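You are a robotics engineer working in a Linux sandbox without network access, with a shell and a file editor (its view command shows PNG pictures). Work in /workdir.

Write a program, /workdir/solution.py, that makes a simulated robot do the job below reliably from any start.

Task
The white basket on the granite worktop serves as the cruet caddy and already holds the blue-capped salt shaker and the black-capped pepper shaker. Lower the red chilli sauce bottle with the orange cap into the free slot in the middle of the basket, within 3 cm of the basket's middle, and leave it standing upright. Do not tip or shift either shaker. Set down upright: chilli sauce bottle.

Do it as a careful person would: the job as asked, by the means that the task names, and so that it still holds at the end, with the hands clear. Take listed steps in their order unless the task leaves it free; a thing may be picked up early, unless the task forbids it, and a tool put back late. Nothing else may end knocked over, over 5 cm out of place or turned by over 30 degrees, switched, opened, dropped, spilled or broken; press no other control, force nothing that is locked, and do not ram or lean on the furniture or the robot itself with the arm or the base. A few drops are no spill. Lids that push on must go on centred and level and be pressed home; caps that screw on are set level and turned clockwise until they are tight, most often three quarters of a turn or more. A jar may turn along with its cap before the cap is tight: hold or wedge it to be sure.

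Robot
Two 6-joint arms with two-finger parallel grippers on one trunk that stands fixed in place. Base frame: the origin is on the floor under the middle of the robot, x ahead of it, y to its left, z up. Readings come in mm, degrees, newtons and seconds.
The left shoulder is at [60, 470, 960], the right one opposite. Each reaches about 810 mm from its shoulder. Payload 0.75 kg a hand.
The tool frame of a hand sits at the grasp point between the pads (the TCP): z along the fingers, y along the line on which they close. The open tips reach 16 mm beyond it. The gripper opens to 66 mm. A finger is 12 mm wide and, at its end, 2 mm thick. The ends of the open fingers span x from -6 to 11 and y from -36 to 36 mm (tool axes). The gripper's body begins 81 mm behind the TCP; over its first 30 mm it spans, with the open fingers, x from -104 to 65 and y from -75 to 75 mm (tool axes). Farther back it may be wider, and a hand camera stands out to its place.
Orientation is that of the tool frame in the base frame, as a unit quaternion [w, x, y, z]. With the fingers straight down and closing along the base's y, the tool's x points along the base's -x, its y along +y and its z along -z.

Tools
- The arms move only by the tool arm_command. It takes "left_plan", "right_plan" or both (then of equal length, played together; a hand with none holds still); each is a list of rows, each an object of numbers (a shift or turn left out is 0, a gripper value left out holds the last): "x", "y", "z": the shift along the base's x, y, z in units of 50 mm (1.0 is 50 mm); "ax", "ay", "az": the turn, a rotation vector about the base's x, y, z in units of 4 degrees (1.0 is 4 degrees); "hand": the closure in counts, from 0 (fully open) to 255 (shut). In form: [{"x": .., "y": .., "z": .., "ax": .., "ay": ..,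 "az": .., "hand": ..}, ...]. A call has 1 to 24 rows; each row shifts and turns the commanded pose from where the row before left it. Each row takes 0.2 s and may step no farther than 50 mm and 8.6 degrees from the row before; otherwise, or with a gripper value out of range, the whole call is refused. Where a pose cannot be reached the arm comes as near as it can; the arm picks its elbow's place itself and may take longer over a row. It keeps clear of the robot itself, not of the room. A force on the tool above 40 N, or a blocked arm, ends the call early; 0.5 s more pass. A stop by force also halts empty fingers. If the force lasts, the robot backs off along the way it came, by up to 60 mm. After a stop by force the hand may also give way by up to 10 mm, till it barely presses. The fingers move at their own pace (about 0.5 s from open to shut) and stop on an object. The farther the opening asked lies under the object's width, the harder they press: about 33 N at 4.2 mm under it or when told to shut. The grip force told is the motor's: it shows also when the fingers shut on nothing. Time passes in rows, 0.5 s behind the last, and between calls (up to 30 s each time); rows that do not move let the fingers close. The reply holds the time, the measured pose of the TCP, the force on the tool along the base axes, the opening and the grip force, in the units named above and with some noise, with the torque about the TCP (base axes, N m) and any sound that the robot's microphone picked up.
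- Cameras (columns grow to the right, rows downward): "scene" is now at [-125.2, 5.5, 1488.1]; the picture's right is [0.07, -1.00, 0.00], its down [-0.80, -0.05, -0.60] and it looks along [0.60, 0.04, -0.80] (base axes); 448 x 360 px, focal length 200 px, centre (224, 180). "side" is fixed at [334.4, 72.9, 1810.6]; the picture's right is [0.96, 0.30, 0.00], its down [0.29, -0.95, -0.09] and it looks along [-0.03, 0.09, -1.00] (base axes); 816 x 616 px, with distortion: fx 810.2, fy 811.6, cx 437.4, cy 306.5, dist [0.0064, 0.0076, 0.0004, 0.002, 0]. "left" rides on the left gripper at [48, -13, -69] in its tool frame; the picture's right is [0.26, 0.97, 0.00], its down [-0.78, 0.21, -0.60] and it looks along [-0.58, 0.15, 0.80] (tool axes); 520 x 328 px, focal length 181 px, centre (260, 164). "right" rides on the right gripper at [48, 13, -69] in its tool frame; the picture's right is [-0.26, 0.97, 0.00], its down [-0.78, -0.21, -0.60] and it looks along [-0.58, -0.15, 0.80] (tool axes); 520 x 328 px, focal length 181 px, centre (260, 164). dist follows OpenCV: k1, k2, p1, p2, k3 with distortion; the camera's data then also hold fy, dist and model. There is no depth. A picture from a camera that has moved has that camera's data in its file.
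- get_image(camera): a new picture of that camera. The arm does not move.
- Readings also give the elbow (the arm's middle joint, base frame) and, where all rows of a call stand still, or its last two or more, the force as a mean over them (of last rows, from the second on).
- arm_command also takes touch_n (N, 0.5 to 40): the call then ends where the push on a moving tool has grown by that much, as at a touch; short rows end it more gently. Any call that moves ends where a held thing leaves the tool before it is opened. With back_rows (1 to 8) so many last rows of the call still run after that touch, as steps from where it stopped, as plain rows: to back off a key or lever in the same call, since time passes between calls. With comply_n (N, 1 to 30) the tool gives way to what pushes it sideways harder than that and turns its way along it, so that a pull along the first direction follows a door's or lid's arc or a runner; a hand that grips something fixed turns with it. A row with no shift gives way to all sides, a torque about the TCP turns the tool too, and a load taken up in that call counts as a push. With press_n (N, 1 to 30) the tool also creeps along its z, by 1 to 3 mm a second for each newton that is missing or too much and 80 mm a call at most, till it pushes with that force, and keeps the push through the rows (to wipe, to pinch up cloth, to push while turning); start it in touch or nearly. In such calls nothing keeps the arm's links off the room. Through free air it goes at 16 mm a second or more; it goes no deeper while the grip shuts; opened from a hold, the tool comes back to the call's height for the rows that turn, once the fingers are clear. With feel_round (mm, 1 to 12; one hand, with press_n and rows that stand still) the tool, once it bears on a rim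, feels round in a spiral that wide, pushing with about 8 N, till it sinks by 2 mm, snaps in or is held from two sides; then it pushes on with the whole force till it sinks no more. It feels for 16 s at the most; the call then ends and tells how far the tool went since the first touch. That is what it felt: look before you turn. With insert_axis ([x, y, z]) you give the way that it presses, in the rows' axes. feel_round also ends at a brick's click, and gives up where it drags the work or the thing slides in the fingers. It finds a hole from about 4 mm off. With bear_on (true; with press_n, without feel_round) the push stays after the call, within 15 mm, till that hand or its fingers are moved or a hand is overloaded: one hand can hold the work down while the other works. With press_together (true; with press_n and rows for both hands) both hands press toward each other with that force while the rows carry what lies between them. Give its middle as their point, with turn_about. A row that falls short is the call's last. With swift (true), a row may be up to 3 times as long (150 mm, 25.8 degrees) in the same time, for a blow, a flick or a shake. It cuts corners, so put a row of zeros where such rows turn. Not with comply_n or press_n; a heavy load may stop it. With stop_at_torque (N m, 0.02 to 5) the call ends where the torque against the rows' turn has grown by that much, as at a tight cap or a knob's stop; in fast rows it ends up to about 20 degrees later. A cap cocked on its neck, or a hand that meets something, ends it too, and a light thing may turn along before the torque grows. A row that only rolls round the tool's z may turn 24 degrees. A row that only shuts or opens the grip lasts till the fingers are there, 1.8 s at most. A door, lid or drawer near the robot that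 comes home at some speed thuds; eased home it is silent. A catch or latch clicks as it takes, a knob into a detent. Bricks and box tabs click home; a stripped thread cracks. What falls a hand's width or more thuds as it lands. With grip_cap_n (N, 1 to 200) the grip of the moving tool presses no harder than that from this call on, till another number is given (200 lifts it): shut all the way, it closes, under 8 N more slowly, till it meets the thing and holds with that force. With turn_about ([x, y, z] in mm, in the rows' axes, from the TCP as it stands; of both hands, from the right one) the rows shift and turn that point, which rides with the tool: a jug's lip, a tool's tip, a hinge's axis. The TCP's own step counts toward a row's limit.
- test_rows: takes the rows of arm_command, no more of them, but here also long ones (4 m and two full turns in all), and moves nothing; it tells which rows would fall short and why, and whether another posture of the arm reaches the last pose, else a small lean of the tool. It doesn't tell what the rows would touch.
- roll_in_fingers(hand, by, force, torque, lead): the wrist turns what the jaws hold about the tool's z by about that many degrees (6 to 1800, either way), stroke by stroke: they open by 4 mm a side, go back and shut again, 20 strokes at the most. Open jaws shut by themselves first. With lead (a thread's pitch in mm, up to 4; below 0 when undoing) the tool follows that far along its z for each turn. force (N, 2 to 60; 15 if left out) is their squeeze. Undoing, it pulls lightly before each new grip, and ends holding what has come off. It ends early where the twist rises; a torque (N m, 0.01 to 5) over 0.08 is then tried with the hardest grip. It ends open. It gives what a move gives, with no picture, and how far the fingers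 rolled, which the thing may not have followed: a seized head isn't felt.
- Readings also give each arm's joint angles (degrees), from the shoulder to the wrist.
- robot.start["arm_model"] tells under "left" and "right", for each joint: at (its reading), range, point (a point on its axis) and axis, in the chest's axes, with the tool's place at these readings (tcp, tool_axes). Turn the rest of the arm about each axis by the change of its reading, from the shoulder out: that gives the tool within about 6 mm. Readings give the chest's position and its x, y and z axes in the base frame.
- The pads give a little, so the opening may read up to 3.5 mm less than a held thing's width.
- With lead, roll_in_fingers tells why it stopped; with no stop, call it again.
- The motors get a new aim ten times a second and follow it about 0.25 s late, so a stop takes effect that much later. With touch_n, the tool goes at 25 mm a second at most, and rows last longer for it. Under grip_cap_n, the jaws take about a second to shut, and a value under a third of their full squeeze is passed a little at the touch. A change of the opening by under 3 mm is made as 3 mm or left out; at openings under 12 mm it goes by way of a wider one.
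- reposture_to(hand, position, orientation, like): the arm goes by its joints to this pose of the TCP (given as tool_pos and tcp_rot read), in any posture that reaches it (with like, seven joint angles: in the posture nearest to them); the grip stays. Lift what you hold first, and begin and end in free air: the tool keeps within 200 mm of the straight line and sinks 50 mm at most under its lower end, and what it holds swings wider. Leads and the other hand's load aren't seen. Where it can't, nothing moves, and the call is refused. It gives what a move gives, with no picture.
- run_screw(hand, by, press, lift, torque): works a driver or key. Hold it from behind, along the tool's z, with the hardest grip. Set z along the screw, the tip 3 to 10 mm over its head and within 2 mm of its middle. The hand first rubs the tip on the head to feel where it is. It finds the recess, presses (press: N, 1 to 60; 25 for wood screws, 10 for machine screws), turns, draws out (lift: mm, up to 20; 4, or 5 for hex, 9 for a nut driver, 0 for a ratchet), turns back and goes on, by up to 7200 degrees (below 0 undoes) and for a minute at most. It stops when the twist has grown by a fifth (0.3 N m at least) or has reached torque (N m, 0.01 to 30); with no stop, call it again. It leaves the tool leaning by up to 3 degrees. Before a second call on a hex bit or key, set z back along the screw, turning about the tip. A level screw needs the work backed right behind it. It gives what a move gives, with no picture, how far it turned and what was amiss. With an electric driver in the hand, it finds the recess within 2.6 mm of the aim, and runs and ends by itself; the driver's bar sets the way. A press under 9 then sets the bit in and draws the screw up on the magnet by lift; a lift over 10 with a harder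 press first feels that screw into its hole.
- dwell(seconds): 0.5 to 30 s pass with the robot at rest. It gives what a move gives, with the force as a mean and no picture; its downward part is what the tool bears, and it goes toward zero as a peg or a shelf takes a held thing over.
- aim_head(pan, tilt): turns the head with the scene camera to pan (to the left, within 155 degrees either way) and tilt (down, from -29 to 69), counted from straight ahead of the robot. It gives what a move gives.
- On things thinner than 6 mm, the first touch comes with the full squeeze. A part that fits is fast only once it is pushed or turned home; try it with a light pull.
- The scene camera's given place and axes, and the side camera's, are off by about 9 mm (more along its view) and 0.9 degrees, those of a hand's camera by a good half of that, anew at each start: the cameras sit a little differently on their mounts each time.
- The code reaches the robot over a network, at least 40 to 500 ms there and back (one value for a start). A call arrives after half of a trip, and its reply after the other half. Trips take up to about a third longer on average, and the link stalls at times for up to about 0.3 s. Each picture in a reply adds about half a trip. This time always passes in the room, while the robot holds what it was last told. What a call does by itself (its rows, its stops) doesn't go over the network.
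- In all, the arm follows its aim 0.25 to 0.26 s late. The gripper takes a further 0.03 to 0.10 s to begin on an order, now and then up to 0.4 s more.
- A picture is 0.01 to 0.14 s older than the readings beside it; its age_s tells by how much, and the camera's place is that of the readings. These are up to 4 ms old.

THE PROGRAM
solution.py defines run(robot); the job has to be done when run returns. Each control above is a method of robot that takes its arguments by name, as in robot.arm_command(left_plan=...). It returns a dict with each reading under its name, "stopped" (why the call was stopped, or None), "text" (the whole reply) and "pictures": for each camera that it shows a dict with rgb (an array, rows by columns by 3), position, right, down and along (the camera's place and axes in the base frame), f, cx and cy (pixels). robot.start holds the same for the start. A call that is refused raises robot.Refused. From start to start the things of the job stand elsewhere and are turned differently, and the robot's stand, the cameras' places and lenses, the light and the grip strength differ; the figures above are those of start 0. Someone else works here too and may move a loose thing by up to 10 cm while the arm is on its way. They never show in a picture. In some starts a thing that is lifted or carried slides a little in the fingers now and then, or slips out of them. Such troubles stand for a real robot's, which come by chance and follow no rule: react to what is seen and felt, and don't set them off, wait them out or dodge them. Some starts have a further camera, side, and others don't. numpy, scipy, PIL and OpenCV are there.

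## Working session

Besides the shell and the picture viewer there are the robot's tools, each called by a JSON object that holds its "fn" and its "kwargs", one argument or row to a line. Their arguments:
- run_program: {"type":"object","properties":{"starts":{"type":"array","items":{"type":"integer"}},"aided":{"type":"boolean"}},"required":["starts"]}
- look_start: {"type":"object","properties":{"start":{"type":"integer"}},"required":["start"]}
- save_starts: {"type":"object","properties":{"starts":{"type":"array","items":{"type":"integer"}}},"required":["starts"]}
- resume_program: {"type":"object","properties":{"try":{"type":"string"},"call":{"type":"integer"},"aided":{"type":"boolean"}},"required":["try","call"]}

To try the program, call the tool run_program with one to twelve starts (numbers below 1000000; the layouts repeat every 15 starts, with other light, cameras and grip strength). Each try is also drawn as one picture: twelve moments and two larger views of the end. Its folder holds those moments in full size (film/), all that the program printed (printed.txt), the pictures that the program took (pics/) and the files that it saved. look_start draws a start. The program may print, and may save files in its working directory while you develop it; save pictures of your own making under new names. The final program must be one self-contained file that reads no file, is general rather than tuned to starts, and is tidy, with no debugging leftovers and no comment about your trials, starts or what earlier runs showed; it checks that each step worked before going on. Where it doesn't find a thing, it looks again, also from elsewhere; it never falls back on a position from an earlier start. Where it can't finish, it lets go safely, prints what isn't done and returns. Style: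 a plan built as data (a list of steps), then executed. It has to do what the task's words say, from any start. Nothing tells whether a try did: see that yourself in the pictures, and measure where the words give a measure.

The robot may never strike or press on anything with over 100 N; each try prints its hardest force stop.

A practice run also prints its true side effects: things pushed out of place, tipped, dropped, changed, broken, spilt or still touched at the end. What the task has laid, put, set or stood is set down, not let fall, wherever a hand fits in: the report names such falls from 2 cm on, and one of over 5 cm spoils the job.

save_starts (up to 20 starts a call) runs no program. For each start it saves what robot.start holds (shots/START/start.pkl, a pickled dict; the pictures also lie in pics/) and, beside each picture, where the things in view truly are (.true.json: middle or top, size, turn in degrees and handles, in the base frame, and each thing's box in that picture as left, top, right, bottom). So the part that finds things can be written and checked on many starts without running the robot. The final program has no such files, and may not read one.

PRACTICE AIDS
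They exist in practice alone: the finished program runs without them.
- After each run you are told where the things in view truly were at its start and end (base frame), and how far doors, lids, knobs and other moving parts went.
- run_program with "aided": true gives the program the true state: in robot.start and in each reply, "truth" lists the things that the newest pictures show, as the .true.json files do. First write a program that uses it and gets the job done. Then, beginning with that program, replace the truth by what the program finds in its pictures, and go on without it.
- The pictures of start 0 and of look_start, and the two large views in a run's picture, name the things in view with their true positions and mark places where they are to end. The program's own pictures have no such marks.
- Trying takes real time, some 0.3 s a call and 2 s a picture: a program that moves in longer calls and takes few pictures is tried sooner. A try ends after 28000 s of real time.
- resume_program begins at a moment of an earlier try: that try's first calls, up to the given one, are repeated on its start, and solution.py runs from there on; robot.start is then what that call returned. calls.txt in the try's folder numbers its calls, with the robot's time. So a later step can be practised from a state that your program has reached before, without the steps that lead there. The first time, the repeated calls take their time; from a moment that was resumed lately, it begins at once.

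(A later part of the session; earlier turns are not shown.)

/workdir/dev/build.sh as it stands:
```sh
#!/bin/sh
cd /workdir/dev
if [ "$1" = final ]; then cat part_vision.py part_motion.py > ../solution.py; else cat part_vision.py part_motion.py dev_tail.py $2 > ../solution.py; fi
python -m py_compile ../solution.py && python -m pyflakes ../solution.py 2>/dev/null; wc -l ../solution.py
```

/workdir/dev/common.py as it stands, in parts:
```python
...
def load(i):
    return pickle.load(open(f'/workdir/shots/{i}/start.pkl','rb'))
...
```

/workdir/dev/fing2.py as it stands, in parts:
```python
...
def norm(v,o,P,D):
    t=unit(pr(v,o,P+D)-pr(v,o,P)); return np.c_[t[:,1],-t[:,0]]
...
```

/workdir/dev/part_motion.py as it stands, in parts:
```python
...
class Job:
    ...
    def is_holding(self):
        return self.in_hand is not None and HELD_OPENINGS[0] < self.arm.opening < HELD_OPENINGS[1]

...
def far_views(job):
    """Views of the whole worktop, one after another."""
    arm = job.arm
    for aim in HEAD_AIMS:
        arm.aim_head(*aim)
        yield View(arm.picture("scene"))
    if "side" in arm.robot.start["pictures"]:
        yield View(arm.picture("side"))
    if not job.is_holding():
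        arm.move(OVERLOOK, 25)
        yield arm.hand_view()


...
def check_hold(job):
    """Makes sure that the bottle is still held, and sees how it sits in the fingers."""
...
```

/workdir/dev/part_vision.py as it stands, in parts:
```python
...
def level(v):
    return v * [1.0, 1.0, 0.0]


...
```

View /workdir/runs/010_start0/film.png

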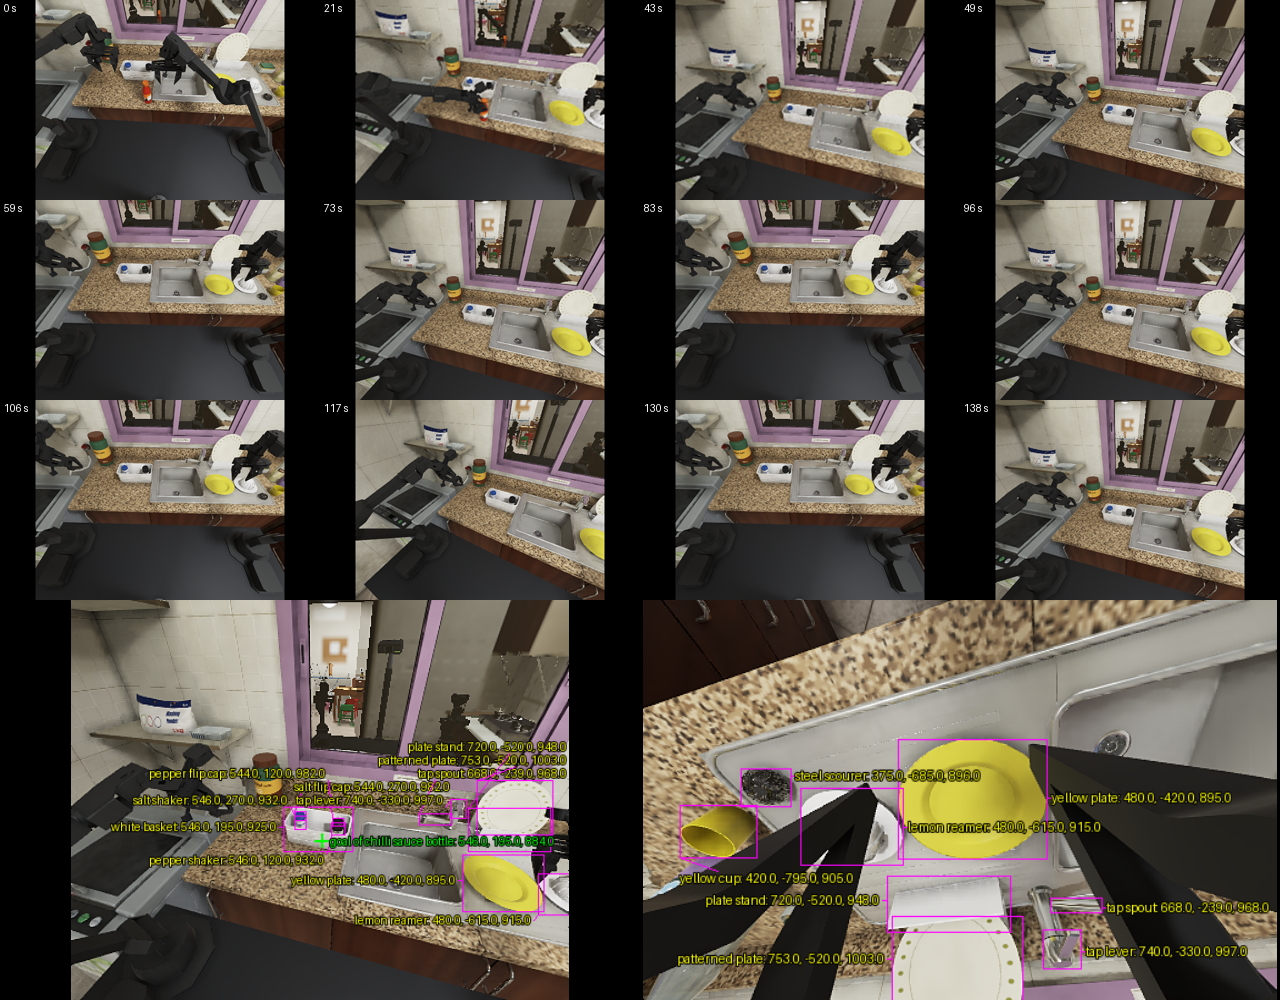

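```bash
cd /workdir/dev; python show2.py -v 010_start105 | cut -c1-220 | tail -40; ls ../runs/010_start0/pics | head -20
```

```text
      rows 9 [-45.  69.  57.] -> [265, 161, 1119] F [7, -10, 3] 
withdraw the h ok  t  32 op 66 foot [297, 107, 881] lean 5 q567 [0, 31, -1]
      rows 13 [ 35. 239.  51.] -> [300, 402, 1171] F [1, 0, -8] 
clear the view ok  t  36 op 66 foot [297, 107, 881] lean 5 q567 [0, 64, -1]
find the bottl ok  t  37 op 66 foot [310, 107, 880] lean 0 q567 [0, 64, -1] r1.75 r1.71 r1.56 r1.28
   grip 122.0 pitch [0.43, -0.63, -0.64] roll 0 basket [564, 205]
      rows 12 [ -36. -226.  -56.] -> [262, 180, 1116] F [-4, 9, -5] 
look at the bo ok  t  41 op 66 foot [305, 100, 880] lean 0 q567 [-1, 39, 1] c1.80
      rows 10 [ 19. -43. -71.] -> [281, 134, 1051] F [-1, 1, 6] 
      rows 3 [  0.   2. -11.] -> [280, 137, 1040] F [0, 0, 7] 
come close to  ok  t  45 op 66 foot [303, 103, 880] lean 0 q567 [0, 25, 0] c1.68 c1.69
      rows 7 [ 24. -35. -39.] -> [303, 103, 996] F [-5, 5, 1] 
      rows 2 [ 1. -2.  5.] -> [304, 102, 999] F [-5, 9, -2] 
put the finger ok  t  49 op 66 foot [304, 103, 880] lean 0 q567 [0, 13, -1] c1.56
      rows 3 [0 0 0] -> [304, 102, 1000] F [-5, 8, 0] 
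grip it        ok  t  51 op 46 foot [305, 103, 880] lean 1 q567 [0, 13, 0] inh [-2, 0, -2] c1.52
      rows 12 [  1.   1. 132.] -> [309, 98, 1115] F [0, -2, -11] 
      rows 3 [-3.  5. 17.] -> [307, 101, 1132] F [3, -3, -10] 
lift it        ok  t  55 op 46 foot [304, 103, 1013] lean 1 q567 [0, 40, 1] inh [-1, 0, -3] c1.46
      rows 24 [253.  99.  -1.] -> [556, 204, 1142] F [-15, 9, -12] 
carry it over  ok  t  61 op 46 foot [561, 202, 1023] lean 3 q567 [0, 42, -1] inh [-2, 0, -3] c1.57
      rows 3 [ -7.  -4. -11.] -> [550, 201, 1136] F [-4, 4, -2] 
      rows 2 [-8. -7. -4.] -> [544, 194, 1126] F [8, -4, 5] 
      rows 2 [6. 7. 6.] -> [547, 198, 1129] F [-10, 4, -9] 
line it up wit ok  t  72 op 46 foot [547, 199, 1010] lean 0 q567 [0, 44, 0] inh [-2, 0, -3] l1.16 c1.58 l1.24 c1.64 l1.19 c1.61 l1.16
      rows 10 [ -4.  -5. -76.] -> [543, 197, 1060] F [3, -1, 5] 
lower it betwe ok  t  76 op 46 foot [544, 196, 941] lean 1 q567 [-1, 30, 1] inh [-2, 0, -3] c1.59 l1.10
      rows 9 [  2.  -3. -30.] -> [544, 193, 1032] F [2, -1, 5] 
      rows 9 [  1.   1. -30.] -> [545, 194, 1004] F [2, -1, 5] 
      rows 3 [-0. -1. -6.] -> [546, 194, 1004] F [-5, 2, 6] 
set it down    ok  t  83 op 46 foot [546, 194, 884] lean 0 q567 [0, 20, 0] inh [-2, 0, -2] c1.59 c1.59 c1.55
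      rows 3 [0 0 0] -> [546, 194, 1004] F [-3, 2, -2] 
let go         ok  t  86 op 66 foot [546, 194, 884] lean 0 q567 [0, 20, 0]
      rows 9 [-66.  38.  65.] -> [484, 229, 1052] F [12, -8, 0] 
withdraw the h ok  t  88 op 66 foot [546, 194, 884] lean 0 q567 [0, 27, 0]
check that it  ok  t  88 op 66 foot [546, 194, 884] lean 0 q567 [0, 27, 0] c1.55
      rows 5 [ 0.  0. 78.] -> [483, 229, 1125] F [0, 0, -8] 
      rows 13 [-183.  171.   45.] -> [300, 400, 1189] F [6, -4, 7] 
take the hand  ok  t  94 op 66 foot [546, 194, 884] lean 0 q567 [0, 66, -1]
check that it  ok  t  95 op 66 foot [546, 194, 884] lean 0 q567 [0, 66, -1] r1.51 r1.49
000_left.json
000_left.png
000_right.json
000_right.png
000_scene.json
000_scene.png
000_side.json
000_side.png
006_scene.json
006_scene.png
007_left.json
007_left.png
009_left.json
009_left.png
012_left.json
012_left.png
015_left.json
015_left.png
018_left.json
018_left.png
```

```bash
cd /workdir/dev; python show2.py -v 010_start105 | cut -c1-260 | head -32; python - <<'E'
import pickle
for r in ['010_start105','010_start0']:
    L=pickle.load(open(f'../runs/{r}/log.pkl','rb'))
    for n,d in L:
        if isinstance(d,dict) and d.get('stopped'):
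            print(r,n,d['text'][:900]);print()
E
```

```text
===== 010_start105
      rows 11 [-6. 60.  3.] -> [300, 400, 1170] F [5, -5, 9] 
clear the view ok  t   3 op 66 foot None lean None q567 [0, 65, 0]
find the bottl ok  t   4 op 66 foot [310, 105, 880] lean 0 q567 [0, 65, 0] r1.75 r1.70 r1.54 r1.27
   grip 122.0 pitch [0.43, -0.63, -0.64] roll 0 basket [569, 213]
      rows 12 [ -37. -226.  -55.] -> [262, 178, 1114] F [-4, 5, -1] 
look at the bo ok  t   8 op 66 foot [301, 103, 880] lean 0 q567 [0, 38, 0] c1.79
      rows 10 [ 15. -38. -76.] -> [276, 137, 1043] F [-2, -1, 7] 
come close to  ok  t  11 op 66 foot [302, 102, 880] lean 0 q567 [1, 20, -2] c1.72
      rows 8 [ 27. -37. -45.] -> [301, 103, 992] F [-7, 9, 0] 
      rows 2 [ 2. -2.  6.] -> [304, 101, 997] F [-6, 7, -1] 
      rows 2 [ 2. -1.  4.] -> [306, 99, 1004] F [-8, 8, -4] 
      rows 2 [ 0.  1. -3.] -> [306, 100, 1001] F [-6, 10, -3] 
put the finger ok  t  18 op 66 foot [305, 101, 880] lean 0 q567 [0, 13, -1] c1.44 c1.57
      rows 3 [0 0 0] -> [306, 99, 1002] F [-5, 7, 1] 
grip it        ok  t  19 op 45 foot [304, 103, 880] lean 1 q567 [0, 13, -1] inh [1, 0, -3] c1.52
      rows 13 [ -1.   1. 132.] -> [309, 97, 1071] F [2, -1, 2] stopped in row 8 (left hand): the held thing left the tool; 
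lift it        BAD t  22 op 27 foot [305, 104, 949] lean 3 q567 [-1, 30, -1] inh [1, 0, -3]
      rows 4 [ -3.   2. -24.] -> [308, 97, 1063] F [3, -7, 15] 
      rows 3 [ -2.   2. -16.] -> [308, 97, 1062] F [4, -9, 25] 
      rows 3 [ -2.   2. -16.] -> [308, 97, 1062] F [1, -3, 30] 
      rows 3 [ 1. -2. -7.] -> [309, 95, 1063] F [0, 3, -2] stopped in row 3 (left hand): the force on the tool passed i
stand the bott ok  t  28 op 27 foot [297, 107, 881] lean 5 q567 [-1, 16, 0] inh [53, -1, 28] c1.59 c1.62
      rows 3 [0 0 0] -> [308, 95, 1063] F [-1, -1, -1] 
let go         ok  t  30 op 66 foot [297, 107, 881] lean 5 q567 [-1, 17, -1]
      rows 9 [-45.  69.  57.] -> [265, 161, 1119] F [7, -10, 3] 
withdraw the h ok  t  32 op 66 foot [297, 107, 881] lean 5 q567 [0, 31, -1]
      rows 13 [ 35. 239.  51.] -> [300, 402, 1171] F [1, 0, -8] 
clear the view ok  t  36 op 66 foot [297, 107, 881] lean 5 q567 [0, 64, -1]
find the bottl ok  t  37 op 66 foot [310, 107, 880] lean 0 q567 [0, 64, -1] r1.75 r1.71 r1.56 r1.28
   grip 122.0 pitch [0.43, -0.63, -0.64] roll 0 basket [564, 205]
      rows 12 [ -36. -226.  -56.] -> [262, 180, 1116] F [-4, 9, -5] 
010_start105 lift it clock: 22.3
left_tool_pos: [309.1, 96.9, 1070.9]
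left_tcp_rot: [0.365, 0.439, 0.799, -0.188]
left_wrist_force: [1.6, -1.2, 1.6]
left_torque: [-0.22, -0.08, 0.03]
left_opening: 26.7
left_gripper_force: 33.2
left_joint angles: [56.4, -10.1, 0.0, 112.2, -0.6, 29.5, -0.8]
left_elbow: [62.9, 465.1, 1266.0]
right_tool_pos: [396.0, -469.9, 1036.6]
right_tcp_rot: [-0.004, 0.0, 1.0, 0.0]
right_wrist_force: [-0.9, -0.5, 0.0]
right_torque: [-0.02, 0.07, -0.02]
right_opening: 66.1
right_gripper_force: 0.0
right_joint angles: [0.0, -3.9, 0.0, 99.0, 0.0, 85.4, 0.0]
right_elbow: [99.1, -469.8, 1263.1]
left joints allow a turn about the tool's z of: [170.0, -170.0]
chest position: [-0.0, -0.1, 960.0]
chest axes: [[1.0, 0.0, 0.0], [0.0, 1.0, 0.0], [0.0, 0.0, 1.0]]
head pan, tilt: [15.0, 45.0]
stopped in row 8 (left hand): the held thing left the tool; the commanded pose is now the measured one

010_start105 stand the bottle on the worktop clock: 28.1
left_tool_pos: [309.0, 95.0, 1062.8]
left_tcp_rot: [0.417, 0.429, 0.772, -0.213]
left_wrist_force: [-0.5, 2.7, -1.6]
left_torque: [-0.13, 0.07, 0.02]
left_opening: 26.7
left_gripper_force: 33.2
left_joint angles: [56.6, -11.4, 0.0, 119.1, -1.4, 16.5, -0.4]
left_elbow: [58.9, 471.0, 1266.0]
right_tool_pos: [396.0, -469.9, 1036.6]
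right_tcp_rot: [-0.004, 0.0, 1.0, 0.0]
right_wrist_force: [0.3, -0.2, 0.0]
right_torque: [-0.03, 0.03, -0.01]
right_opening: 66.1
right_gripper_force: 0.1
right_joint angles: [0.0, -3.9, 0.0, 99.0, 0.0, 85.4, 0.0]
right_elbow: [99.1, -469.8, 1263.1]
left joints allow a turn about the tool's z of: [170.0, -180.0]
chest position: [-0.0, -0.1, 960.0]
chest axes: [[1.0, 0.0, 0.0], [0.0, 1.0, 0.0], [0.0, 0.0, 1.0]]
head pan, tilt: [15.0, 45.0]
stops so far: 1, the hardest at 40 N
stopped in row 3 (left hand): the force on the tool passed its limit at 40 N 

010_start0 lift it clock: 24.0
left_tool_pos: [311.3, 94.8, 1086.5]
left_tcp_rot: [0.35, 0.427, 0.813, -0.186]
left_wrist_force: [0.9, -0.3, -0.9]
left_torque: [-0.2, -0.08, 0.0]
left_opening: 0.0
left_gripper_force: 24.6
left_joint angles: [56.4, -9.5, 0.0, 107.5, -0.9, 35.3, 1.4]
left_elbow: [64.9, 461.9, 1266.0]
right_tool_pos: [329.6, -403.0, 1089.6]
right_tcp_rot: [-0.01, 0.0, 1.0, 0.003]
right_wrist_force: [3.1, 0.4, 3.6]
right_torque: [-0.07, 0.29, -0.03]
right_opening: 65.9
right_gripper_force: 0.0
right_joint angles: [13.5, -14.5, 0.0, 100.0, 0.5, 95.6, 13.5]
right_elbow: [42.9, -474.0, 1265.0]
left joints allow a turn about the tool's z of: [170.0, -170.0]
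chest position: [-0.1, 0.1, 959.8]
chest axes: [[1.0, 0.0, 0.0], [0.0, 1.0, 0.0], [0.0, 0.0, 1.0]]
head pan, tilt: [15.0, 45.0]
heard: thud, thud
stopped in row 8 (left hand): the held thing left the tool; the commanded pose is now the measured
```

```bash
cd /workdir/dev; python - <<'E'
s=open('part_motion.py').read()
s=s.replace('''    if not job.is_holding():
        return
    if np.linalg.norm(level(job.stand - job.foot)) > 25''','''    if not job.is_holding():
        return
    check_hold(job)
    if np.linalg.norm(level(job.stand - job.foot)) > 25''')
open('part_motion.py','w').write(s)
E
./build.sh dev
```

```text
1101 ../solution.py
```

{"fn": "run_program", "kwargs": {
  "starts": [110,111,112,113,114,115,116,117,118,119,120,121]
}}

```text
start 110: the program ran to its end; ended at 57 s after 43 calls; force stops 0; side effects: none; picture: runs/011_start110/film.png
truly, at the start (base frame, mm): chilli sauce bottle middle [333.0, 118.0, 964.0], turned 83.0 degrees; white basket top [478.0, 195.0, 884.0], turned -90.0 degrees; salt shaker middle [478.0, 270.0, 932.0], turned -90.0 degrees; pepper shaker middle [478.0, 120.0, 932.0], turned -90.0 degrees; lid middle [333.0, 118.0, 1043.0], turned 83.0 degrees; salt flip cap middle [476.0, 270.0, 982.0], turned to -0.0 degrees (shut 0.0, open 125.0); pepper flip cap middle [476.0, 120.0, 982.0], turned to -0.0 degrees (shut 0.0, open 125.0); white basket middle [478.0, 195.0, 925.0], turned -90.0 degrees; lid middle [745.0, 495.0, 1102.0], turned -95.0 degrees; oats jar middle [745.0, 495.0, 996.0], turned -95.0 degrees; tap spout middle [668.0, -239.0, 968.0], turned to 0.0 degrees (shut -25.0, open 20.0)
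truly, at the end (base frame, mm): chilli sauce bottle middle [480.0, 197.0, 968.0], turned 101.0 degrees; white basket top [478.0, 195.0, 884.0], turned -90.0 degrees; salt shaker middle [478.0, 270.0, 932.0], turned -90.0 degrees; pepper shaker middle [478.0, 120.0, 932.0], turned -90.0 degrees; yellow plate middle [480.0, -420.0, 895.0], turned -90.0 degrees; salt flip cap middle [476.0, 270.0, 982.0], turned to -0.0 degrees (shut 0.0, open 125.0); lid middle [480.0, 197.0, 1047.0], turned 101.0 degrees; lemon reamer middle [480.0, -615.0, 915.0], turned -90.0 degrees; steel scourer middle [375.0, -685.0, 896.0], turned -90.0 degrees; white basket middle [478.0, 195.0, 925.0], turned -90.0 degrees; pepper flip cap middle [476.0, 120.0, 982.0], turned to -0.0 degrees (shut 0.0, open 125.0); tap spout middle [668.0, -239.0, 968.0], turned to 0.0 degrees (shut -25.0, open 20.0); tap lever middle [740.0, -330.0, 997.0], turned to -0.0 degrees (shut 0.0, open 28.0); yellow cup middle [420.0, -795.0, 905.0], turned -90.0 degrees; patterned plate middle [753.0, -520.0, 1003.0], turned -90.0 degrees; plate stand middle [720.0, -520.0, 948.0], turned -90.0 degrees
truly, parts that move: salt flip cap turns from 0 (shut) to 125 (open) degrees: -0 at the start, -0 to -0 on the way, -0 at the end; pepper flip cap turns from 0 (shut) to 125 (open) degrees: -0 at the start, -0 to -0 on the way, -0 at the end; tap spout turns from -25 (shut) to 20 (open) degrees: 0 at the start, 0 to 0 on the way, 0 at the end; tap lever turns from 0 (shut) to 28 (open) degrees: -0 at the start, -0 to -0 on the way, -0 at the end
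The bottle stands upright between the shakers, 2 mm from the basket's middle.

start 111: the program ran to its end; ended at 67 s after 40 calls; force stops 0; side effects: none; picture: runs/011_start111/film.png
truly, at the start (base frame, mm): chilli sauce bottle middle [387.0, 119.0, 964.0], turned -141.0 degrees; white basket top [552.0, 195.0, 884.0], turned -90.0 degrees; salt shaker middle [552.0, 270.0, 932.0], turned -90.0 degrees; pepper shaker middle [552.0, 120.0, 932.0], turned -90.0 degrees; lid middle [387.0, 119.0, 1043.0], turned -141.0 degrees; salt flip cap middle [550.0, 270.0, 982.0], turned to -0.0 degrees (shut 0.0, open 125.0); pepper flip cap middle [550.0, 120.0, 982.0], turned to -0.0 degrees (shut 0.0, open 125.0); white basket middle [552.0, 195.0, 925.0], turned -90.0 degrees; lid middle [745.0, 495.0, 1102.0], turned -95.0 degrees; tap spout middle [668.0, -239.0, 968.0], turned to 0.0 degrees (shut -25.0, open 20.0)
truly, at the end (base frame, mm): chilli sauce bottle middle [553.0, 202.0, 968.0], turned -126.0 degrees; white basket top [552.0, 195.0, 884.0], turned -90.0 degrees; salt shaker middle [552.0, 270.0, 932.0], turned -90.0 degrees; pepper shaker middle [552.0, 120.0, 932.0], turned -90.0 degrees; yellow plate middle [480.0, -420.0, 895.0], turned -90.0 degrees; lemon reamer middle [480.0, -615.0, 915.0], turned -90.0 degrees; lid middle [553.0, 202.0, 1047.0], turned -126.0 degrees; salt flip cap middle [550.0, 270.0, 982.0], turned to -0.0 degrees (shut 0.0, open 125.0); steel scourer middle [375.0, -685.0, 896.0], turned -90.0 degrees; tap spout middle [668.0, -239.0, 968.0], turned to 0.0 degrees (shut -25.0, open 20.0); white basket middle [552.0, 195.0, 925.0], turned -90.0 degrees; pepper flip cap middle [550.0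, 120.0, 982.0], turned to -0.0 degrees (shut 0.0, open 125.0); tap lever middle [740.0, -330.0, 997.0], turned to -0.0 degrees (shut 0.0, open 28.0)
truly, parts that move: salt flip cap turns from 0 (shut) to 125 (open) degrees: -0 at the start, -0 to -0 on the way, -0 at the end; pepper flip cap turns from 0 (shut) to 125 (open) degrees: -0 at the start, -0 to -0 on the way, -0 at the end; tap spout turns from -25 (shut) to 20 (open) degrees: 0 at the start, 0 to 0 on the way, 0 at the end; tap lever turns from 0 (shut) to 28 (open) degrees: -0 at the start, -0 to -0 on the way, -0 at the end
The bottle stands upright between the shakers, 8 mm from the basket's middle.

start 112: the program ran to its end; ended at 58 s after 46 calls; force stops 0; side effects: none; picture: runs/011_start112/film.png
truly, at the start (base frame, mm): chilli sauce bottle middle [346.0, 204.0, 964.0], turned 168.0 degrees; white basket top [505.0, 145.0, 884.0], turned -90.0 degrees; salt shaker middle [505.0, 220.0, 932.0], turned -90.0 degrees; pepper shaker middle [505.0, 70.0, 932.0], turned -90.0 degrees; lid middle [346.0, 204.0, 1043.0], turned 168.0 degrees; yellow plate middle [480.0, -470.0, 895.0], turned -90.0 degrees; lemon reamer middle [480.0, -665.0, 915.0], turned -90.0 degrees; salt flip cap middle [503.0, 220.0, 982.0], turned to -0.0 degrees (shut 0.0, open 125.0); steel scourer middle [375.0, -735.0, 896.0], turned -90.0 degrees; tap spout middle [668.0, -289.0, 968.0], turned to 0.0 degrees (shut -25.0, open 20.0); white basket middle [505.0, 145.0, 925.0], turned -90.0 degrees; pepper flip cap middle [503.0, 70.0, 982.0], turned to -0.0 degrees (shut 0.0, open 125.0); tap lever middle [740.0, -380.0, 997.0], turned to -0.0 degrees (shut 0.0, open 28.0);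 plate stand middle [720.0, -570.0, 948.0], turned -90.0 degrees; patterned plate middle [754.0, -570.0, 1003.0], turned -90.0 degrees; yellow cup middle [420.0, -845.0, 905.0], turned -90.0 degrees
truly, at the end (base frame, mm): chilli sauce bottle middle [500.0, 151.0, 968.0], turned 176.0 degrees; white basket top [505.0, 145.0, 884.0], turned -90.0 degrees; salt shaker middle [505.0, 220.0, 932.0], turned -90.0 degrees; pepper shaker middle [505.0, 70.0, 932.0], turned -90.0 degrees; yellow plate middle [480.0, -470.0, 895.0], turned -90.0 degrees; lemon reamer middle [480.0, -665.0, 915.0], turned -90.0 degrees; steel scourer middle [375.0, -735.0, 896.0], turned -90.0 degrees; tap spout middle [668.0, -289.0, 968.0], turned to 0.0 degrees (shut -25.0, open 20.0); salt flip cap middle [503.0, 220.0, 982.0], turned to -0.0 degrees (shut 0.0, open 125.0); lid middle [500.0, 151.0, 1047.0], turned 176.0 degrees; tap lever middle [740.0, -380.0, 997.0], turned to -0.0 degrees (shut 0.0, open 28.0); plate stand middle [720.0, -570.0, 948.0], turned -90.0 degrees; patterned plate middle [754.0, -570.0, 1003.0], turned -90.0 degrees; yellow cup middle [420.0, -845.0, 905.0], turned -90.0 degrees; white basket middle [505.0, 145.0, 925.0], turned -90.0 degrees; pepper flip cap middle [503.0, 70.0, 982.0], turned to -0.0 degrees (shut 0.0, open 125.0)
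truly, parts that move: salt flip cap turns from 0 (shut) to 125 (open) degrees: -0 at the start, -0 to -0 on the way, -0 at the end; tap spout turns from -25 (shut) to 20 (open) degrees: 0 at the start, 0 to 0 on the way, 0 at the end; pepper flip cap turns from 0 (shut) to 125 (open) degrees: -0 at the start, -0 to -0 on the way, -0 at the end; tap lever turns from 0 (shut) to 28 (open) degrees: -0 at the start, -0 to -0 on the way, -0 at the end
The bottle stands upright between the shakers, 8 mm from the basket's middle.

start 113: the program ran to its end; ended at 67 s after 60 calls; force stops 0; side effects: none; picture: runs/011_start113/film.png
truly, at the start (base frame, mm): chilli sauce bottle middle [408.0, 134.0, 964.0], turned -165.0 degrees; white basket top [542.0, 195.0, 884.0], turned -90.0 degrees; salt shaker middle [542.0, 270.0, 932.0], turned -90.0 degrees; pepper shaker middle [542.0, 120.0, 932.0], turned -90.0 degrees; yellow plate middle [480.0, -420.0, 895.0], turned -90.0 degrees; lemon reamer middle [480.0, -615.0, 915.0], turned -90.0 degrees; lid middle [408.0, 134.0, 1043.0], turned -165.0 degrees; salt flip cap middle [540.0, 270.0, 982.0], turned to -0.0 degrees (shut 0.0, open 125.0); steel scourer middle [375.0, -685.0, 896.0], turned -90.0 degrees; pepper flip cap middle [540.0, 120.0, 982.0], turned to -0.0 degrees (shut 0.0, open 125.0); white basket middle [542.0, 195.0, 925.0], turned -90.0 degrees; yellow cup middle [420.0, -795.0, 905.0], turned -90.0 degrees; plate stand middle [720.0, -520.0, 948.0], turned -90.0 degrees; patterned plate middle [754.0, -520.0, 1003.0], turned -90.0 degrees; tap spout middle [668.0, -239.0, 968.0], turned to 0.0 degrees (shut -25.0, open 20.0); tap lever middle [740.0, -330.0,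 997.0], turned to -0.0 degrees (shut 0.0, open 28.0)
truly, at the end (base frame, mm): chilli sauce bottle middle [547.0, 198.0, 968.0], turned -151.0 degrees; white basket top [542.0, 195.0, 884.0], turned -90.0 degrees; salt shaker middle [542.0, 270.0, 932.0], turned -90.0 degrees; pepper shaker middle [542.0, 120.0, 932.0], turned -90.0 degrees; yellow plate middle [480.0, -420.0, 895.0], turned -90.0 degrees; lemon reamer middle [480.0, -615.0, 915.0], turned -90.0 degrees; steel scourer middle [375.0, -685.0, 896.0], turned -90.0 degrees; salt flip cap middle [540.0, 270.0, 982.0], turned to -0.0 degrees (shut 0.0, open 125.0); lid middle [547.0, 198.0, 1047.0], turned -151.0 degrees; yellow cup middle [420.0, -795.0, 905.0], turned -90.0 degrees; plate stand middle [720.0, -520.0, 948.0], turned -90.0 degrees; patterned plate middle [754.0, -520.0, 1003.0], turned -90.0 degrees; tap spout middle [668.0, -239.0, 968.0], turned to 0.0 degrees (shut -25.0, open 20.0); tap lever middle [740.0, -330.0, 997.0], turned to -0.0 degrees (shut 0.0, open 28.0); white basket middle [542.0, 195.0, 925.0], turned -90.0 degrees; pepper flip cap middle [540.0, 120.0, 982.0], turned to -0.0 degrees (shut 0.0, open 125.0)
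truly, parts that move: salt flip cap turns from 0 (shut) to 125 (open) degrees: -0 at the start, -0 to -0 on the way, -0 at the end; pepper flip cap turns from 0 (shut) to 125 (open) degrees: -0 at the start, -0 to -0 on the way, -0 at the end; tap spout turns from -25 (shut) to 20 (open) degrees: 0 at the start, 0 to 0 on the way, 0 at the end; tap lever turns from 0 (shut) to 28 (open) degrees: -0 at the start, -0 to -0 on the way, -0 at the end
The bottle stands upright between the shakers, 12 mm from the basket's middle.

start 114: the program ran to its end; ended at 52 s after 42 calls; force stops 0; side effects: none; picture: runs/011_start114/film.png
truly, at the start (base frame, mm): chilli sauce bottle middle [416.0, 157.0, 964.0], turned 54.0 degrees; white basket top [548.0, 195.0, 884.0], turned -90.0 degrees; salt shaker middle [548.0, 270.0, 932.0], turned -90.0 degrees; pepper shaker middle [548.0, 120.0, 932.0], turned -90.0 degrees; lid middle [416.0, 157.0, 1043.0], turned 54.0 degrees; salt flip cap middle [546.0, 270.0, 982.0], turned to -0.0 degrees (shut 0.0, open 125.0); pepper flip cap middle [546.0, 120.0, 982.0], turned to -0.0 degrees (shut 0.0, open 125.0); white basket middle [548.0, 195.0, 925.0], turned -90.0 degrees; lid middle [745.0, 495.0, 1102.0], turned -95.0 degrees
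truly, at the end (base frame, mm): chilli sauce bottle middle [546.0, 194.0, 968.0], turned 63.0 degrees; white basket top [548.0, 195.0, 884.0], turned -90.0 degrees; salt shaker middle [548.0, 270.0, 932.0], turned -90.0 degrees; pepper shaker middle [548.0, 120.0, 932.0], turned -90.0 degrees; yellow plate middle [480.0, -420.0, 895.0], turned -90.0 degrees; lemon reamer middle [480.0, -615.0, 915.0], turned -90.0 degrees; steel scourer middle [375.0, -685.0, 896.0], turned -90.0 degrees; salt flip cap middle [546.0, 270.0, 982.0], turned to -0.0 degrees (shut 0.0, open 125.0); lid middle [546.0, 194.0, 1047.0], turned 63.0 degrees; tap spout middle [668.0, -239.0, 968.0], turned to 0.0 degrees (shut -25.0, open 20.0); white basket middle [548.0, 195.0, 925.0], turned -90.0 degrees; pepper flip cap middle [546.0, 120.0, 982.0], turned to -0.0 degrees (shut 0.0, open 125.0); tap lever middle [740.0, -330.0, 997.0], turned to -0.0 degrees (shut 0.0, open 28.0); yellow cup middle [420.0, -795.0, 905.0], turned -90.0 degrees; patterned plate middle [753.0, -520.0, 1003.0], turned -90.0 degrees; plate stand middle [720.0, -520.0, 948.0], turned -90.0 degrees
truly, parts that move: salt flip cap turns from 0 (shut) to 125 (open) degrees: -0 at the start, -0 to -0 on the way, -0 at the end; pepper flip cap turns from 0 (shut) to 125 (open) degrees: -0 at the start, -0 to -0 on the way, -0 at the end; tap spout turns from -25 (shut) to 20 (open) degrees: 0 at the start, 0 to 0 on the way, 0 at the end; tap lever turns from 0 (shut) to 28 (open) degrees: -0 at the start, -0 to -0 on the way, -0 at the end
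The bottle stands upright between the shakers, 2 mm from the basket's middle.

start 115: the program ran to its end; ended at 57 s after 41 calls; force stops 0; side effects: none; picture: runs/011_start115/film.png
truly, at the start (base frame, mm): chilli sauce bottle middle [357.0, 185.0, 964.0], turned -58.0 degrees; white basket top [501.0, 145.0, 884.0], turned -90.0 degrees; salt shaker middle [501.0, 220.0, 932.0], turned -90.0 degrees; pepper shaker middle [501.0, 70.0, 932.0], turned -90.0 degrees; lid middle [357.0, 185.0, 1043.0], turned -58.0 degrees; pepper flip cap middle [499.0, 70.0, 982.0], turned to -0.0 degrees (shut 0.0, open 125.0); salt flip cap middle [499.0, 220.0, 982.0], turned to -0.0 degrees (shut 0.0, open 125.0); white basket middle [501.0, 145.0, 925.0], turned -90.0 degrees
truly, at the end (base frame, mm): chilli sauce bottle middle [505.0, 149.0, 968.0], turned -50.0 degrees; white basket top [501.0, 145.0, 884.0], turned -90.0 degrees; salt shaker middle [501.0, 220.0, 932.0], turned -90.0 degrees; pepper shaker middle [501.0, 70.0, 932.0], turned -90.0 degrees; yellow plate middle [480.0, -470.0, 895.0], turned -90.0 degrees; salt flip cap middle [499.0, 220.0, 982.0], turned to -0.0 degrees (shut 0.0, open 125.0); lemon reamer middle [480.0, -665.0, 915.0], turned -90.0 degrees; lid middle [505.0, 149.0, 1047.0], turned -50.0 degrees; tap spout middle [668.0, -289.0, 968.0], turned to 0.0 degrees (shut -25.0, open 20.0); steel scourer middle [375.0, -735.0, 896.0], turned -90.0 degrees; tap lever middle [740.0, -380.0, 997.0], turned to -0.0 degrees (shut 0.0, open 28.0); white basket middle [501.0, 145.0, 925.0], turned -90.0 degrees; pepper flip cap middle [499.0, 70.0, 982.0], turned to -0.0 degrees (shut 0.0, open 125.0)
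truly, parts that move: pepper flip cap turns from 0 (shut) to 125 (open) degrees: -0 at the start, -0 to -0 on the way, -0 at the end; salt flip cap turns from 0 (shut) to 125 (open) degrees: -0 at the start, -0 to -0 on the way, -0 at the end; tap spout turns from -25 (shut) to 20 (open) degrees: 0 at the start, 0 to 0 on the way, 0 at the end; tap lever turns from 0 (shut) to 28 (open) degrees: -0 at the start, -0 to -0 on the way, -0 at the end
The bottle stands upright between the shakers, 3 mm from the basket's middle.

start 116: the program ran to its end; ended at 56 s after 41 calls; force stops 0; side effects: none; picture: runs/011_start116/film.png
truly, at the start (base frame, mm): chilli sauce bottle middle [495.0, 64.0, 964.0], turned 66.0 degrees; white basket top [639.0, 221.0, 884.0], turned -90.0 degrees; salt shaker middle [639.0, 296.0, 932.0], turned -90.0 degrees; pepper shaker middle [639.0, 146.0, 932.0], turned -90.0 degrees; lid middle [495.0, 64.0, 1043.0], turned 66.0 degrees; salt flip cap middle [637.0, 296.0, 982.0], turned to -0.0 degrees (shut 0.0, open 125.0); pepper flip cap middle [637.0, 146.0, 982.0], turned to -0.0 degrees (shut 0.0, open 125.0); white basket middle [639.0, 221.0, 925.0], turned -90.0 degrees; lid middle [745.0, 445.0, 1102.0], turned -95.0 degrees; oats jar middle [745.0, 445.0, 996.0], turned -95.0 degrees
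truly, at the end (base frame, mm): chilli sauce bottle middle [644.0, 223.0, 968.0], turned 86.0 degrees; white basket top [639.0, 221.0, 884.0], turned -90.0 degrees; salt shaker middle [639.0, 296.0, 932.0], turned -90.0 degrees; pepper shaker middle [639.0, 146.0, 932.0], turned -90.0 degrees; yellow plate middle [480.0, -470.0, 895.0], turned -90.0 degrees; lemon reamer middle [480.0, -665.0, 915.0], turned -90.0 degrees; tap spout middle [668.0, -289.0, 968.0], turned to 0.0 degrees (shut -25.0, open 20.0); steel scourer middle [375.0, -735.0, 896.0], turned -90.0 degrees; salt flip cap middle [637.0, 296.0, 982.0], turned to -0.0 degrees (shut 0.0, open 125.0); lid middle [644.0, 223.0, 1047.0], turned 86.0 degrees; tap lever middle [740.0, -380.0, 997.0], turned to -0.0 degrees (shut 0.0, open 28.0)
truly, parts that move: salt flip cap turns from 0 (shut) to 125 (open) degrees: -0 at the start, -0 to -0 on the way, -0 at the end; pepper flip cap turns from 0 (shut) to 125 (open) degrees: -0 at the start, -0 to -0 on the way, -0 at the end; tap spout turns from -25 (shut) to 20 (open) degrees: 0 at the start, 0 to 0 on the way, 0 at the end; tap lever turns from 0 (shut) to 28 (open) degrees: -0 at the start, -0 to -0 on the way, -0 at the end; left window catch slides from 0 (shut) to 12 (open) mm: -0 at the start, -0 to -0 on the way, -0 at the end; left sliding window slides from 0 (shut) to 380 (open) mm: 0 at the start, 0 to 0 on the way, 0 at the end; washer water tap turns from 0 (shut) to 90 (open) degrees: 0 at the start, 0 to 0 on the way, 0 at the end
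The bottle stands upright between the shakers, 4 mm from the basket's middle.

start 117: the program ran to its end; ended at 60 s after 41 calls; force stops 0; side effects: none; picture: runs/011_start117/film.png
truly, at the start (base frame, mm): chilli sauce bottle middle [292.0, 236.0, 964.0], turned -67.0 degrees; white basket top [539.0, 245.0, 884.0], turned -90.0 degrees; salt shaker middle [539.0, 320.0, 932.0], turned -90.0 degrees; pepper shaker middle [539.0, 170.0, 932.0], turned -90.0 degrees; lemon reamer middle [480.0, -565.0, 915.0], turned -90.0 degrees; yellow plate middle [480.0, -370.0, 895.0], turned -90.0 degrees; steel scourer middle [375.0, -635.0, 896.0], turned -90.0 degrees; lid middle [292.0, 236.0, 1043.0], turned -67.0 degrees; salt flip cap middle [537.0, 320.0, 982.0], turned to -0.0 degrees (shut 0.0, open 125.0); yellow cup middle [420.0, -745.0, 905.0], turned -90.0 degrees; plate stand middle [720.0, -470.0, 948.0], turned -90.0 degrees; patterned plate middle [754.0, -470.0, 1003.0], turned -90.0 degrees; white basket middle [539.0, 245.0, 925.0], turned -90.0 degrees; pepper flip cap middle [537.0, 170.0, 982.0], turned to -0.0 degrees (shut 0.0, open 125.0); vinegar bottle middle [565.0, -815.0, 1004.0], turned -110.0 degrees; tap lever middle [740.0, -280.0, 997.0], turned to -0.0 degrees (shut 0.0, open 28.0)
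truly, at the end (base frame, mm): chilli sauce bottle middle [544.0, 245.0, 968.0], turned -47.0 degrees; white basket top [539.0, 245.0, 884.0], turned -90.0 degrees; salt shaker middle [539.0, 320.0, 932.0], turned -90.0 degrees; pepper shaker middle [539.0, 170.0, 932.0], turned -90.0 degrees; lemon reamer middle [480.0, -565.0, 915.0], turned -90.0 degrees; yellow plate middle [480.0, -370.0, 895.0], turned -90.0 degrees; steel scourer middle [375.0, -635.0, 896.0], turned -90.0 degrees; yellow cup middle [420.0, -745.0, 905.0], turned -90.0 degrees; lid middle [544.0, 245.0, 1047.0], turned -47.0 degrees; salt flip cap middle [537.0, 320.0, 982.0], turned to -0.0 degrees (shut 0.0, open 125.0); plate stand middle [720.0, -470.0, 948.0], turned -90.0 degrees; patterned plate middle [754.0, -470.0, 1003.0], turned -90.0 degrees; vinegar bottle middle [565.0, -815.0, 1004.0], turned -110.0 degrees; pepper flip cap middle [537.0, 170.0, 982.0], turned to -0.0 degrees (shut 0.0, open 125.0); tap lever middle [740.0, -280.0, 997.0], turned to -0.0 degrees (shut 0.0, open 28.0); tap spout middle [668.0, -189.0, 968.0], turned to 0.0 degrees (shut -25.0, open 20.0)
truly, parts that move: salt flip cap turns from 0 (shut) to 125 (open) degrees: -0 at the start, -0 to -0 on the way, -0 at the end; pepper flip cap turns from 0 (shut) to 125 (open) degrees: -0 at the start, -0 to -0 on the way, -0 at the end; tap lever turns from 0 (shut) to 28 (open) degrees: -0 at the start, -0 to -0 on the way, -0 at the end; tap spout turns from -25 (shut) to 20 (open) degrees: 0 at the start, 0 to 0 on the way, 0 at the end
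The bottle stands upright between the shakers, 3 mm from the basket's middle.

start 118: the program ran to its end; ended at 49 s after 37 calls; force stops 0; side effects: none; picture: runs/011_start118/film.png
truly, at the start (base frame, mm): chilli sauce bottle middle [385.0, 124.0, 964.0], turned 151.0 degrees; white basket top [496.0, 195.0, 884.0], turned -90.0 degrees; salt shaker middle [496.0, 270.0, 932.0], turned -90.0 degrees; pepper shaker middle [496.0, 120.0, 932.0], turned -90.0 degrees; yellow plate middle [480.0, -420.0, 895.0], turned -90.0 degrees; lemon reamer middle [480.0, -615.0, 915.0], turned -90.0 degrees; salt flip cap middle [494.0, 270.0, 982.0], turned to -0.0 degrees (shut 0.0, open 125.0); lid middle [385.0, 124.0, 1043.0], turned 151.0 degrees; steel scourer middle [375.0, -685.0, 896.0], turned -90.0 degrees; pepper flip cap middle [494.0, 120.0, 982.0], turned to -0.0 degrees (shut 0.0, open 125.0); white basket middle [496.0, 195.0, 925.0], turned -90.0 degrees; yellow cup middle [420.0, -795.0, 905.0], turned -90.0 degrees; plate stand middle [720.0, -520.0, 948.0], turned -90.0 degrees; patterned plate middle [754.0, -520.0, 1003.0], turned -90.0 degrees; tap spout middle [668.0, -239.0, 968.0], turned to 0.0 degrees (shut -25.0, open 20.0); tap lever middle [740.0, -330.0, 997.0], turned to -0.0 degrees (shut 0.0, open 28.0)
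truly, at the end (base frame, mm): chilli sauce bottle middle [495.0, 193.0, 968.0], turned 167.0 degrees; white basket top [496.0, 195.0, 884.0], turned -90.0 degrees; salt shaker middle [496.0, 270.0, 932.0], turned -90.0 degrees; pepper shaker middle [496.0, 120.0, 932.0], turned -90.0 degrees; yellow plate middle [480.0, -420.0, 895.0], turned -90.0 degrees; lemon reamer middle [480.0, -615.0, 915.0], turned -90.0 degrees; steel scourer middle [375.0, -685.0, 896.0], turned -90.0 degrees; salt flip cap middle [494.0, 270.0, 982.0], turned to -0.0 degrees (shut 0.0, open 125.0); lid middle [495.0, 193.0, 1047.0], turned 167.0 degrees; yellow cup middle [420.0, -795.0, 905.0], turned -90.0 degrees; plate stand middle [720.0, -520.0, 948.0], turned -90.0 degrees; patterned plate middle [754.0, -520.0, 1003.0], turned -90.0 degrees; tap spout middle [668.0, -239.0, 968.0], turned to 0.0 degrees (shut -25.0, open 20.0); tap lever middle [740.0, -330.0, 997.0], turned to -0.0 degrees (shut 0.0, open 28.0); white basket middle [496.0, 195.0, 925.0], turned -90.0 degrees; pepper flip cap middle [494.0, 120.0, 982.0], turned to -0.0 degrees (shut 0.0, open 125.0)
truly, parts that move: salt flip cap turns from 0 (shut) to 125 (open) degrees: -0 at the start, -0 to -0 on the way, -0 at the end; pepper flip cap turns from 0 (shut) to 125 (open) degrees: -0 at the start, -0 to -0 on the way, -0 at the end; tap spout turns from -25 (shut) to 20 (open) degrees: 0 at the start, 0 to 0 on the way, 0 at the end; tap lever turns from 0 (shut) to 28 (open) degrees: -0 at the start, -0 to -0 on the way, -0 at the end
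The bottle stands upright between the shakers, 4 mm from the basket's middle.

start 119: the program ran to its end; ended at 94 s after 71 calls; force stops 0; side effects: none; picture: runs/011_start119/film.png
truly, at the start (base frame, mm): chilli sauce bottle middle [336.0, 210.0, 964.0], turned -83.0 degrees; white basket top [528.0, 145.0, 884.0], turned -90.0 degrees; salt shaker middle [528.0, 220.0, 932.0], turned -90.0 degrees; pepper shaker middle [528.0, 70.0, 932.0], turned -90.0 degrees; lid middle [336.0, 210.0, 1043.0], turned -83.0 degrees; yellow plate middle [480.0, -470.0, 895.0], turned -90.0 degrees; lemon reamer middle [480.0, -665.0, 915.0], turned -90.0 degrees; salt flip cap middle [526.0, 220.0, 982.0], turned to -0.0 degrees (shut 0.0, open 125.0); steel scourer middle [375.0, -735.0, 896.0], turned -90.0 degrees; tap spout middle [668.0, -289.0, 968.0], turned to 0.0 degrees (shut -25.0, open 20.0); tap lever middle [740.0, -380.0, 997.0], turned to -0.0 degrees (shut 0.0, open 28.0); pepper flip cap middle [526.0, 70.0, 982.0], turned to -0.0 degrees (shut 0.0, open 125.0); white basket middle [528.0, 145.0, 925.0], turned -90.0 degrees; plate stand middle [720.0, -570.0, 948.0], turned -90.0 degrees; patterned plate middle [754.0, -570.0, 1003.0], turned -90.0 degrees; yellow cup middle [420.0, -845.0, 905.0], turned -90.0 degrees
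truly, at the end (base frame, mm): chilli sauce bottle middle [531.0, 149.0, 968.0], turned -58.0 degrees; white basket top [528.0, 145.0, 884.0], turned -90.0 degrees; salt shaker middle [528.0, 220.0, 932.0], turned -90.0 degrees; pepper shaker middle [528.0, 70.0, 932.0], turned -90.0 degrees; yellow plate middle [480.0, -470.0, 895.0], turned -90.0 degrees; lemon reamer middle [480.0, -665.0, 915.0], turned -90.0 degrees; steel scourer middle [375.0, -735.0, 896.0], turned -90.0 degrees; tap spout middle [668.0, -289.0, 968.0], turned to 0.0 degrees (shut -25.0, open 20.0); salt flip cap middle [526.0, 220.0, 982.0], turned to -0.0 degrees (shut 0.0, open 125.0); tap lever middle [740.0, -380.0, 997.0], turned to -0.0 degrees (shut 0.0, open 28.0); plate stand middle [720.0, -570.0, 948.0], turned -90.0 degrees; lid middle [531.0, 149.0, 1047.0], turned -58.0 degrees; patterned plate middle [754.0, -570.0, 1003.0], turned -90.0 degrees; yellow cup middle [420.0, -845.0, 905.0], turned -90.0 degrees; white basket middle [528.0, 145.0, 925.0], turned -90.0 degrees
truly, parts that move: salt flip cap turns from 0 (shut) to 125 (open) degrees: -0 at the start, -0 to -0 on the way, -0 at the end; tap spout turns from -25 (shut) to 20 (open) degrees: 0 at the start, 0 to 0 on the way, 0 at the end; tap lever turns from 0 (shut) to 28 (open) degrees: -0 at the start, -0 to -0 on the way, -0 at the end; pepper flip cap turns from 0 (shut) to 125 (open) degrees: -0 at the start, -0 to -0 on the way, -0 at the end
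Couldn't lift it: stopped in row 13 (left hand): the held thing left the tool; the commanded pose is now the measured one.
Couldn't lift it: stopped in row 8 (left hand): the held thing left the tool; the commanded pose is now the measured one.
The bottle stands upright between the shakers, 3 mm from the basket's middle.

start 120: the program ran to its end; ended at 71 s after 40 calls; force stops 0; side effects: none; picture: runs/011_start120/film.png
truly, at the start (base frame, mm): chilli sauce bottle middle [303.0, 102.0, 964.0], turned 86.0 degrees; white basket top [546.0, 195.0, 884.0], turned -90.0 degrees; salt shaker middle [546.0, 270.0, 932.0], turned -90.0 degrees; pepper shaker middle [546.0, 120.0, 932.0], turned -90.0 degrees; lid middle [303.0, 102.0, 1043.0], turned 86.0 degrees; salt flip cap middle [544.0, 270.0, 982.0], turned to -0.0 degrees (shut 0.0, open 125.0); pepper flip cap middle [544.0, 120.0, 982.0], turned to -0.0 degrees (shut 0.0, open 125.0); white basket middle [546.0, 195.0, 925.0], turned -90.0 degrees
truly, at the end (base frame, mm): chilli sauce bottle middle [550.0, 196.0, 968.0], turned 113.0 degrees; white basket top [546.0, 195.0, 884.0], turned -90.0 degrees; salt shaker middle [546.0, 270.0, 932.0], turned -90.0 degrees; pepper shaker middle [546.0, 120.0, 932.0], turned -90.0 degrees; yellow plate middle [480.0, -420.0, 895.0], turned -90.0 degrees; lemon reamer middle [480.0, -615.0, 915.0], turned -90.0 degrees; steel scourer middle [375.0, -685.0, 896.0], turned -90.0 degrees; salt flip cap middle [544.0, 270.0, 982.0], turned to -0.0 degrees (shut 0.0, open 125.0); lid middle [550.0, 196.0, 1047.0], turned 113.0 degrees; tap spout middle [668.0, -239.0, 968.0], turned to 0.0 degrees (shut -25.0, open 20.0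); white basket middle [546.0, 195.0, 925.0], turned -90.0 degrees; tap lever middle [740.0, -330.0, 997.0], turned to -0.0 degrees (shut 0.0, open 28.0); pepper flip cap middle [544.0, 120.0, 982.0], turned to -0.0 degrees (shut 0.0, open 125.0); yellow cup middle [420.0, -795.0, 905.0], turned -90.0 degrees; patterned plate middle [753.0, -520.0, 1003.0], turned -90.0 degrees; plate stand middle [720.0, -520.0, 948.0], turned -90.0 degrees
truly, parts that move: salt flip cap turns from 0 (shut) to 125 (open) degrees: -0 at the start, -0 to -0 on the way, -0 at the end; pepper flip cap turns from 0 (shut) to 125 (open) degrees: -0 at the start, -0 to -0 on the way, -0 at the end; tap spout turns from -25 (shut) to 20 (open) degrees: 0 at the start, 0 to 0 on the way, 0 at the end; tap lever turns from 0 (shut) to 28 (open) degrees: -0 at the start, -0 to -0 on the way, -0 at the end
The bottle stands upright between the shakers, 2 mm from the basket's middle.

start 121: the program ran to its end; ended at 56 s after 43 calls; force stops 0; side effects: none; picture: runs/011_start121/film.png
truly, at the start (base frame, mm): chilli sauce bottle middle [392.0, 198.0, 964.0], turned 59.0 degrees; white basket top [563.0, 145.0, 884.0], turned -90.0 degrees; salt shaker middle [563.0, 220.0, 932.0], turned -90.0 degrees; pepper shaker middle [563.0, 70.0, 932.0], turned -90.0 degrees; lid middle [392.0, 198.0, 1043.0], turned 59.0 degrees; yellow plate middle [530.0, -470.0, 895.0], turned -90.0 degrees; lemon reamer middle [530.0, -665.0, 915.0], turned -90.0 degrees; steel scourer middle [425.0, -735.0, 896.0], turned -90.0 degrees; salt flip cap middle [561.0, 220.0, 982.0], turned to -0.0 degrees (shut 0.0, open 125.0); pepper flip cap middle [561.0, 70.0,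 982.0], turned to -0.0 degrees (shut 0.0, open 125.0); white basket middle [563.0, 145.0, 925.0], turned -90.0 degrees; tap spout middle [718.0, -289.0, 968.0], turned to 0.0 degrees (shut -25.0, open 20.0); yellow cup middle [470.0, -845.0, 905.0], turned -90.0 degrees; tap lever middle [790.0, -380.0, 997.0], turned to -0.0 degrees (shut 0.0, open 28.0); plate stand middle [770.0, -570.0, 948.0], turned -90.0 degrees; patterned plate middle [804.0, -570.0, 1003.0], turned -90.0 degrees
truly, at the end (base frame, mm): chilli sauce bottle middle [566.0, 146.0, 968.0], turned 63.0 degrees; white basket top [563.0, 145.0, 884.0], turned -90.0 degrees; salt shaker middle [563.0, 220.0, 932.0], turned -90.0 degrees; pepper shaker middle [563.0, 70.0, 932.0], turned -90.0 degrees; yellow plate middle [530.0, -470.0, 895.0], turned -90.0 degrees; lemon reamer middle [530.0, -665.0, 915.0], turned -90.0 degrees; steel scourer middle [425.0, -735.0, 896.0], turned -90.0 degrees; tap spout middle [718.0, -289.0, 968.0], turned to 0.0 degrees (shut -25.0, open 20.0); salt flip cap middle [561.0, 220.0, 982.0], turned to -0.0 degrees (shut 0.0, open 125.0); lid middle [566.0, 146.0, 1047.0], turned 63.0 degrees; yellow cup middle [470.0, -845.0, 905.0], turned -90.0 degrees; tap lever middle [790.0, -380.0, 997.0], turned to -0.0 degrees (shut 0.0, open 28.0); plate stand middle [770.0, -570.0, 948.0], turned -90.0 degrees; patterned plate middle [804.0, -570.0, 1003.0], turned -90.0 degrees
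truly, parts that move: salt flip cap turns from 0 (shut) to 125 (open) degrees: -0 at the start, -0 to -0 on the way, -0 at the end; pepper flip cap turns from 0 (shut) to 125 (open) degrees: -0 at the start, -0 to -0 on the way, -0 at the end; tap spout turns from -25 (shut) to 20 (open) degrees: 0 at the start, 0 to 0 on the way, 0 at the end; tap lever turns from 0 (shut) to 28 (open) degrees: -0 at the start, -0 to -0 on the way, -0 at the end
The bottle stands upright between the shakers, 1 mm from the basket's middle.
```

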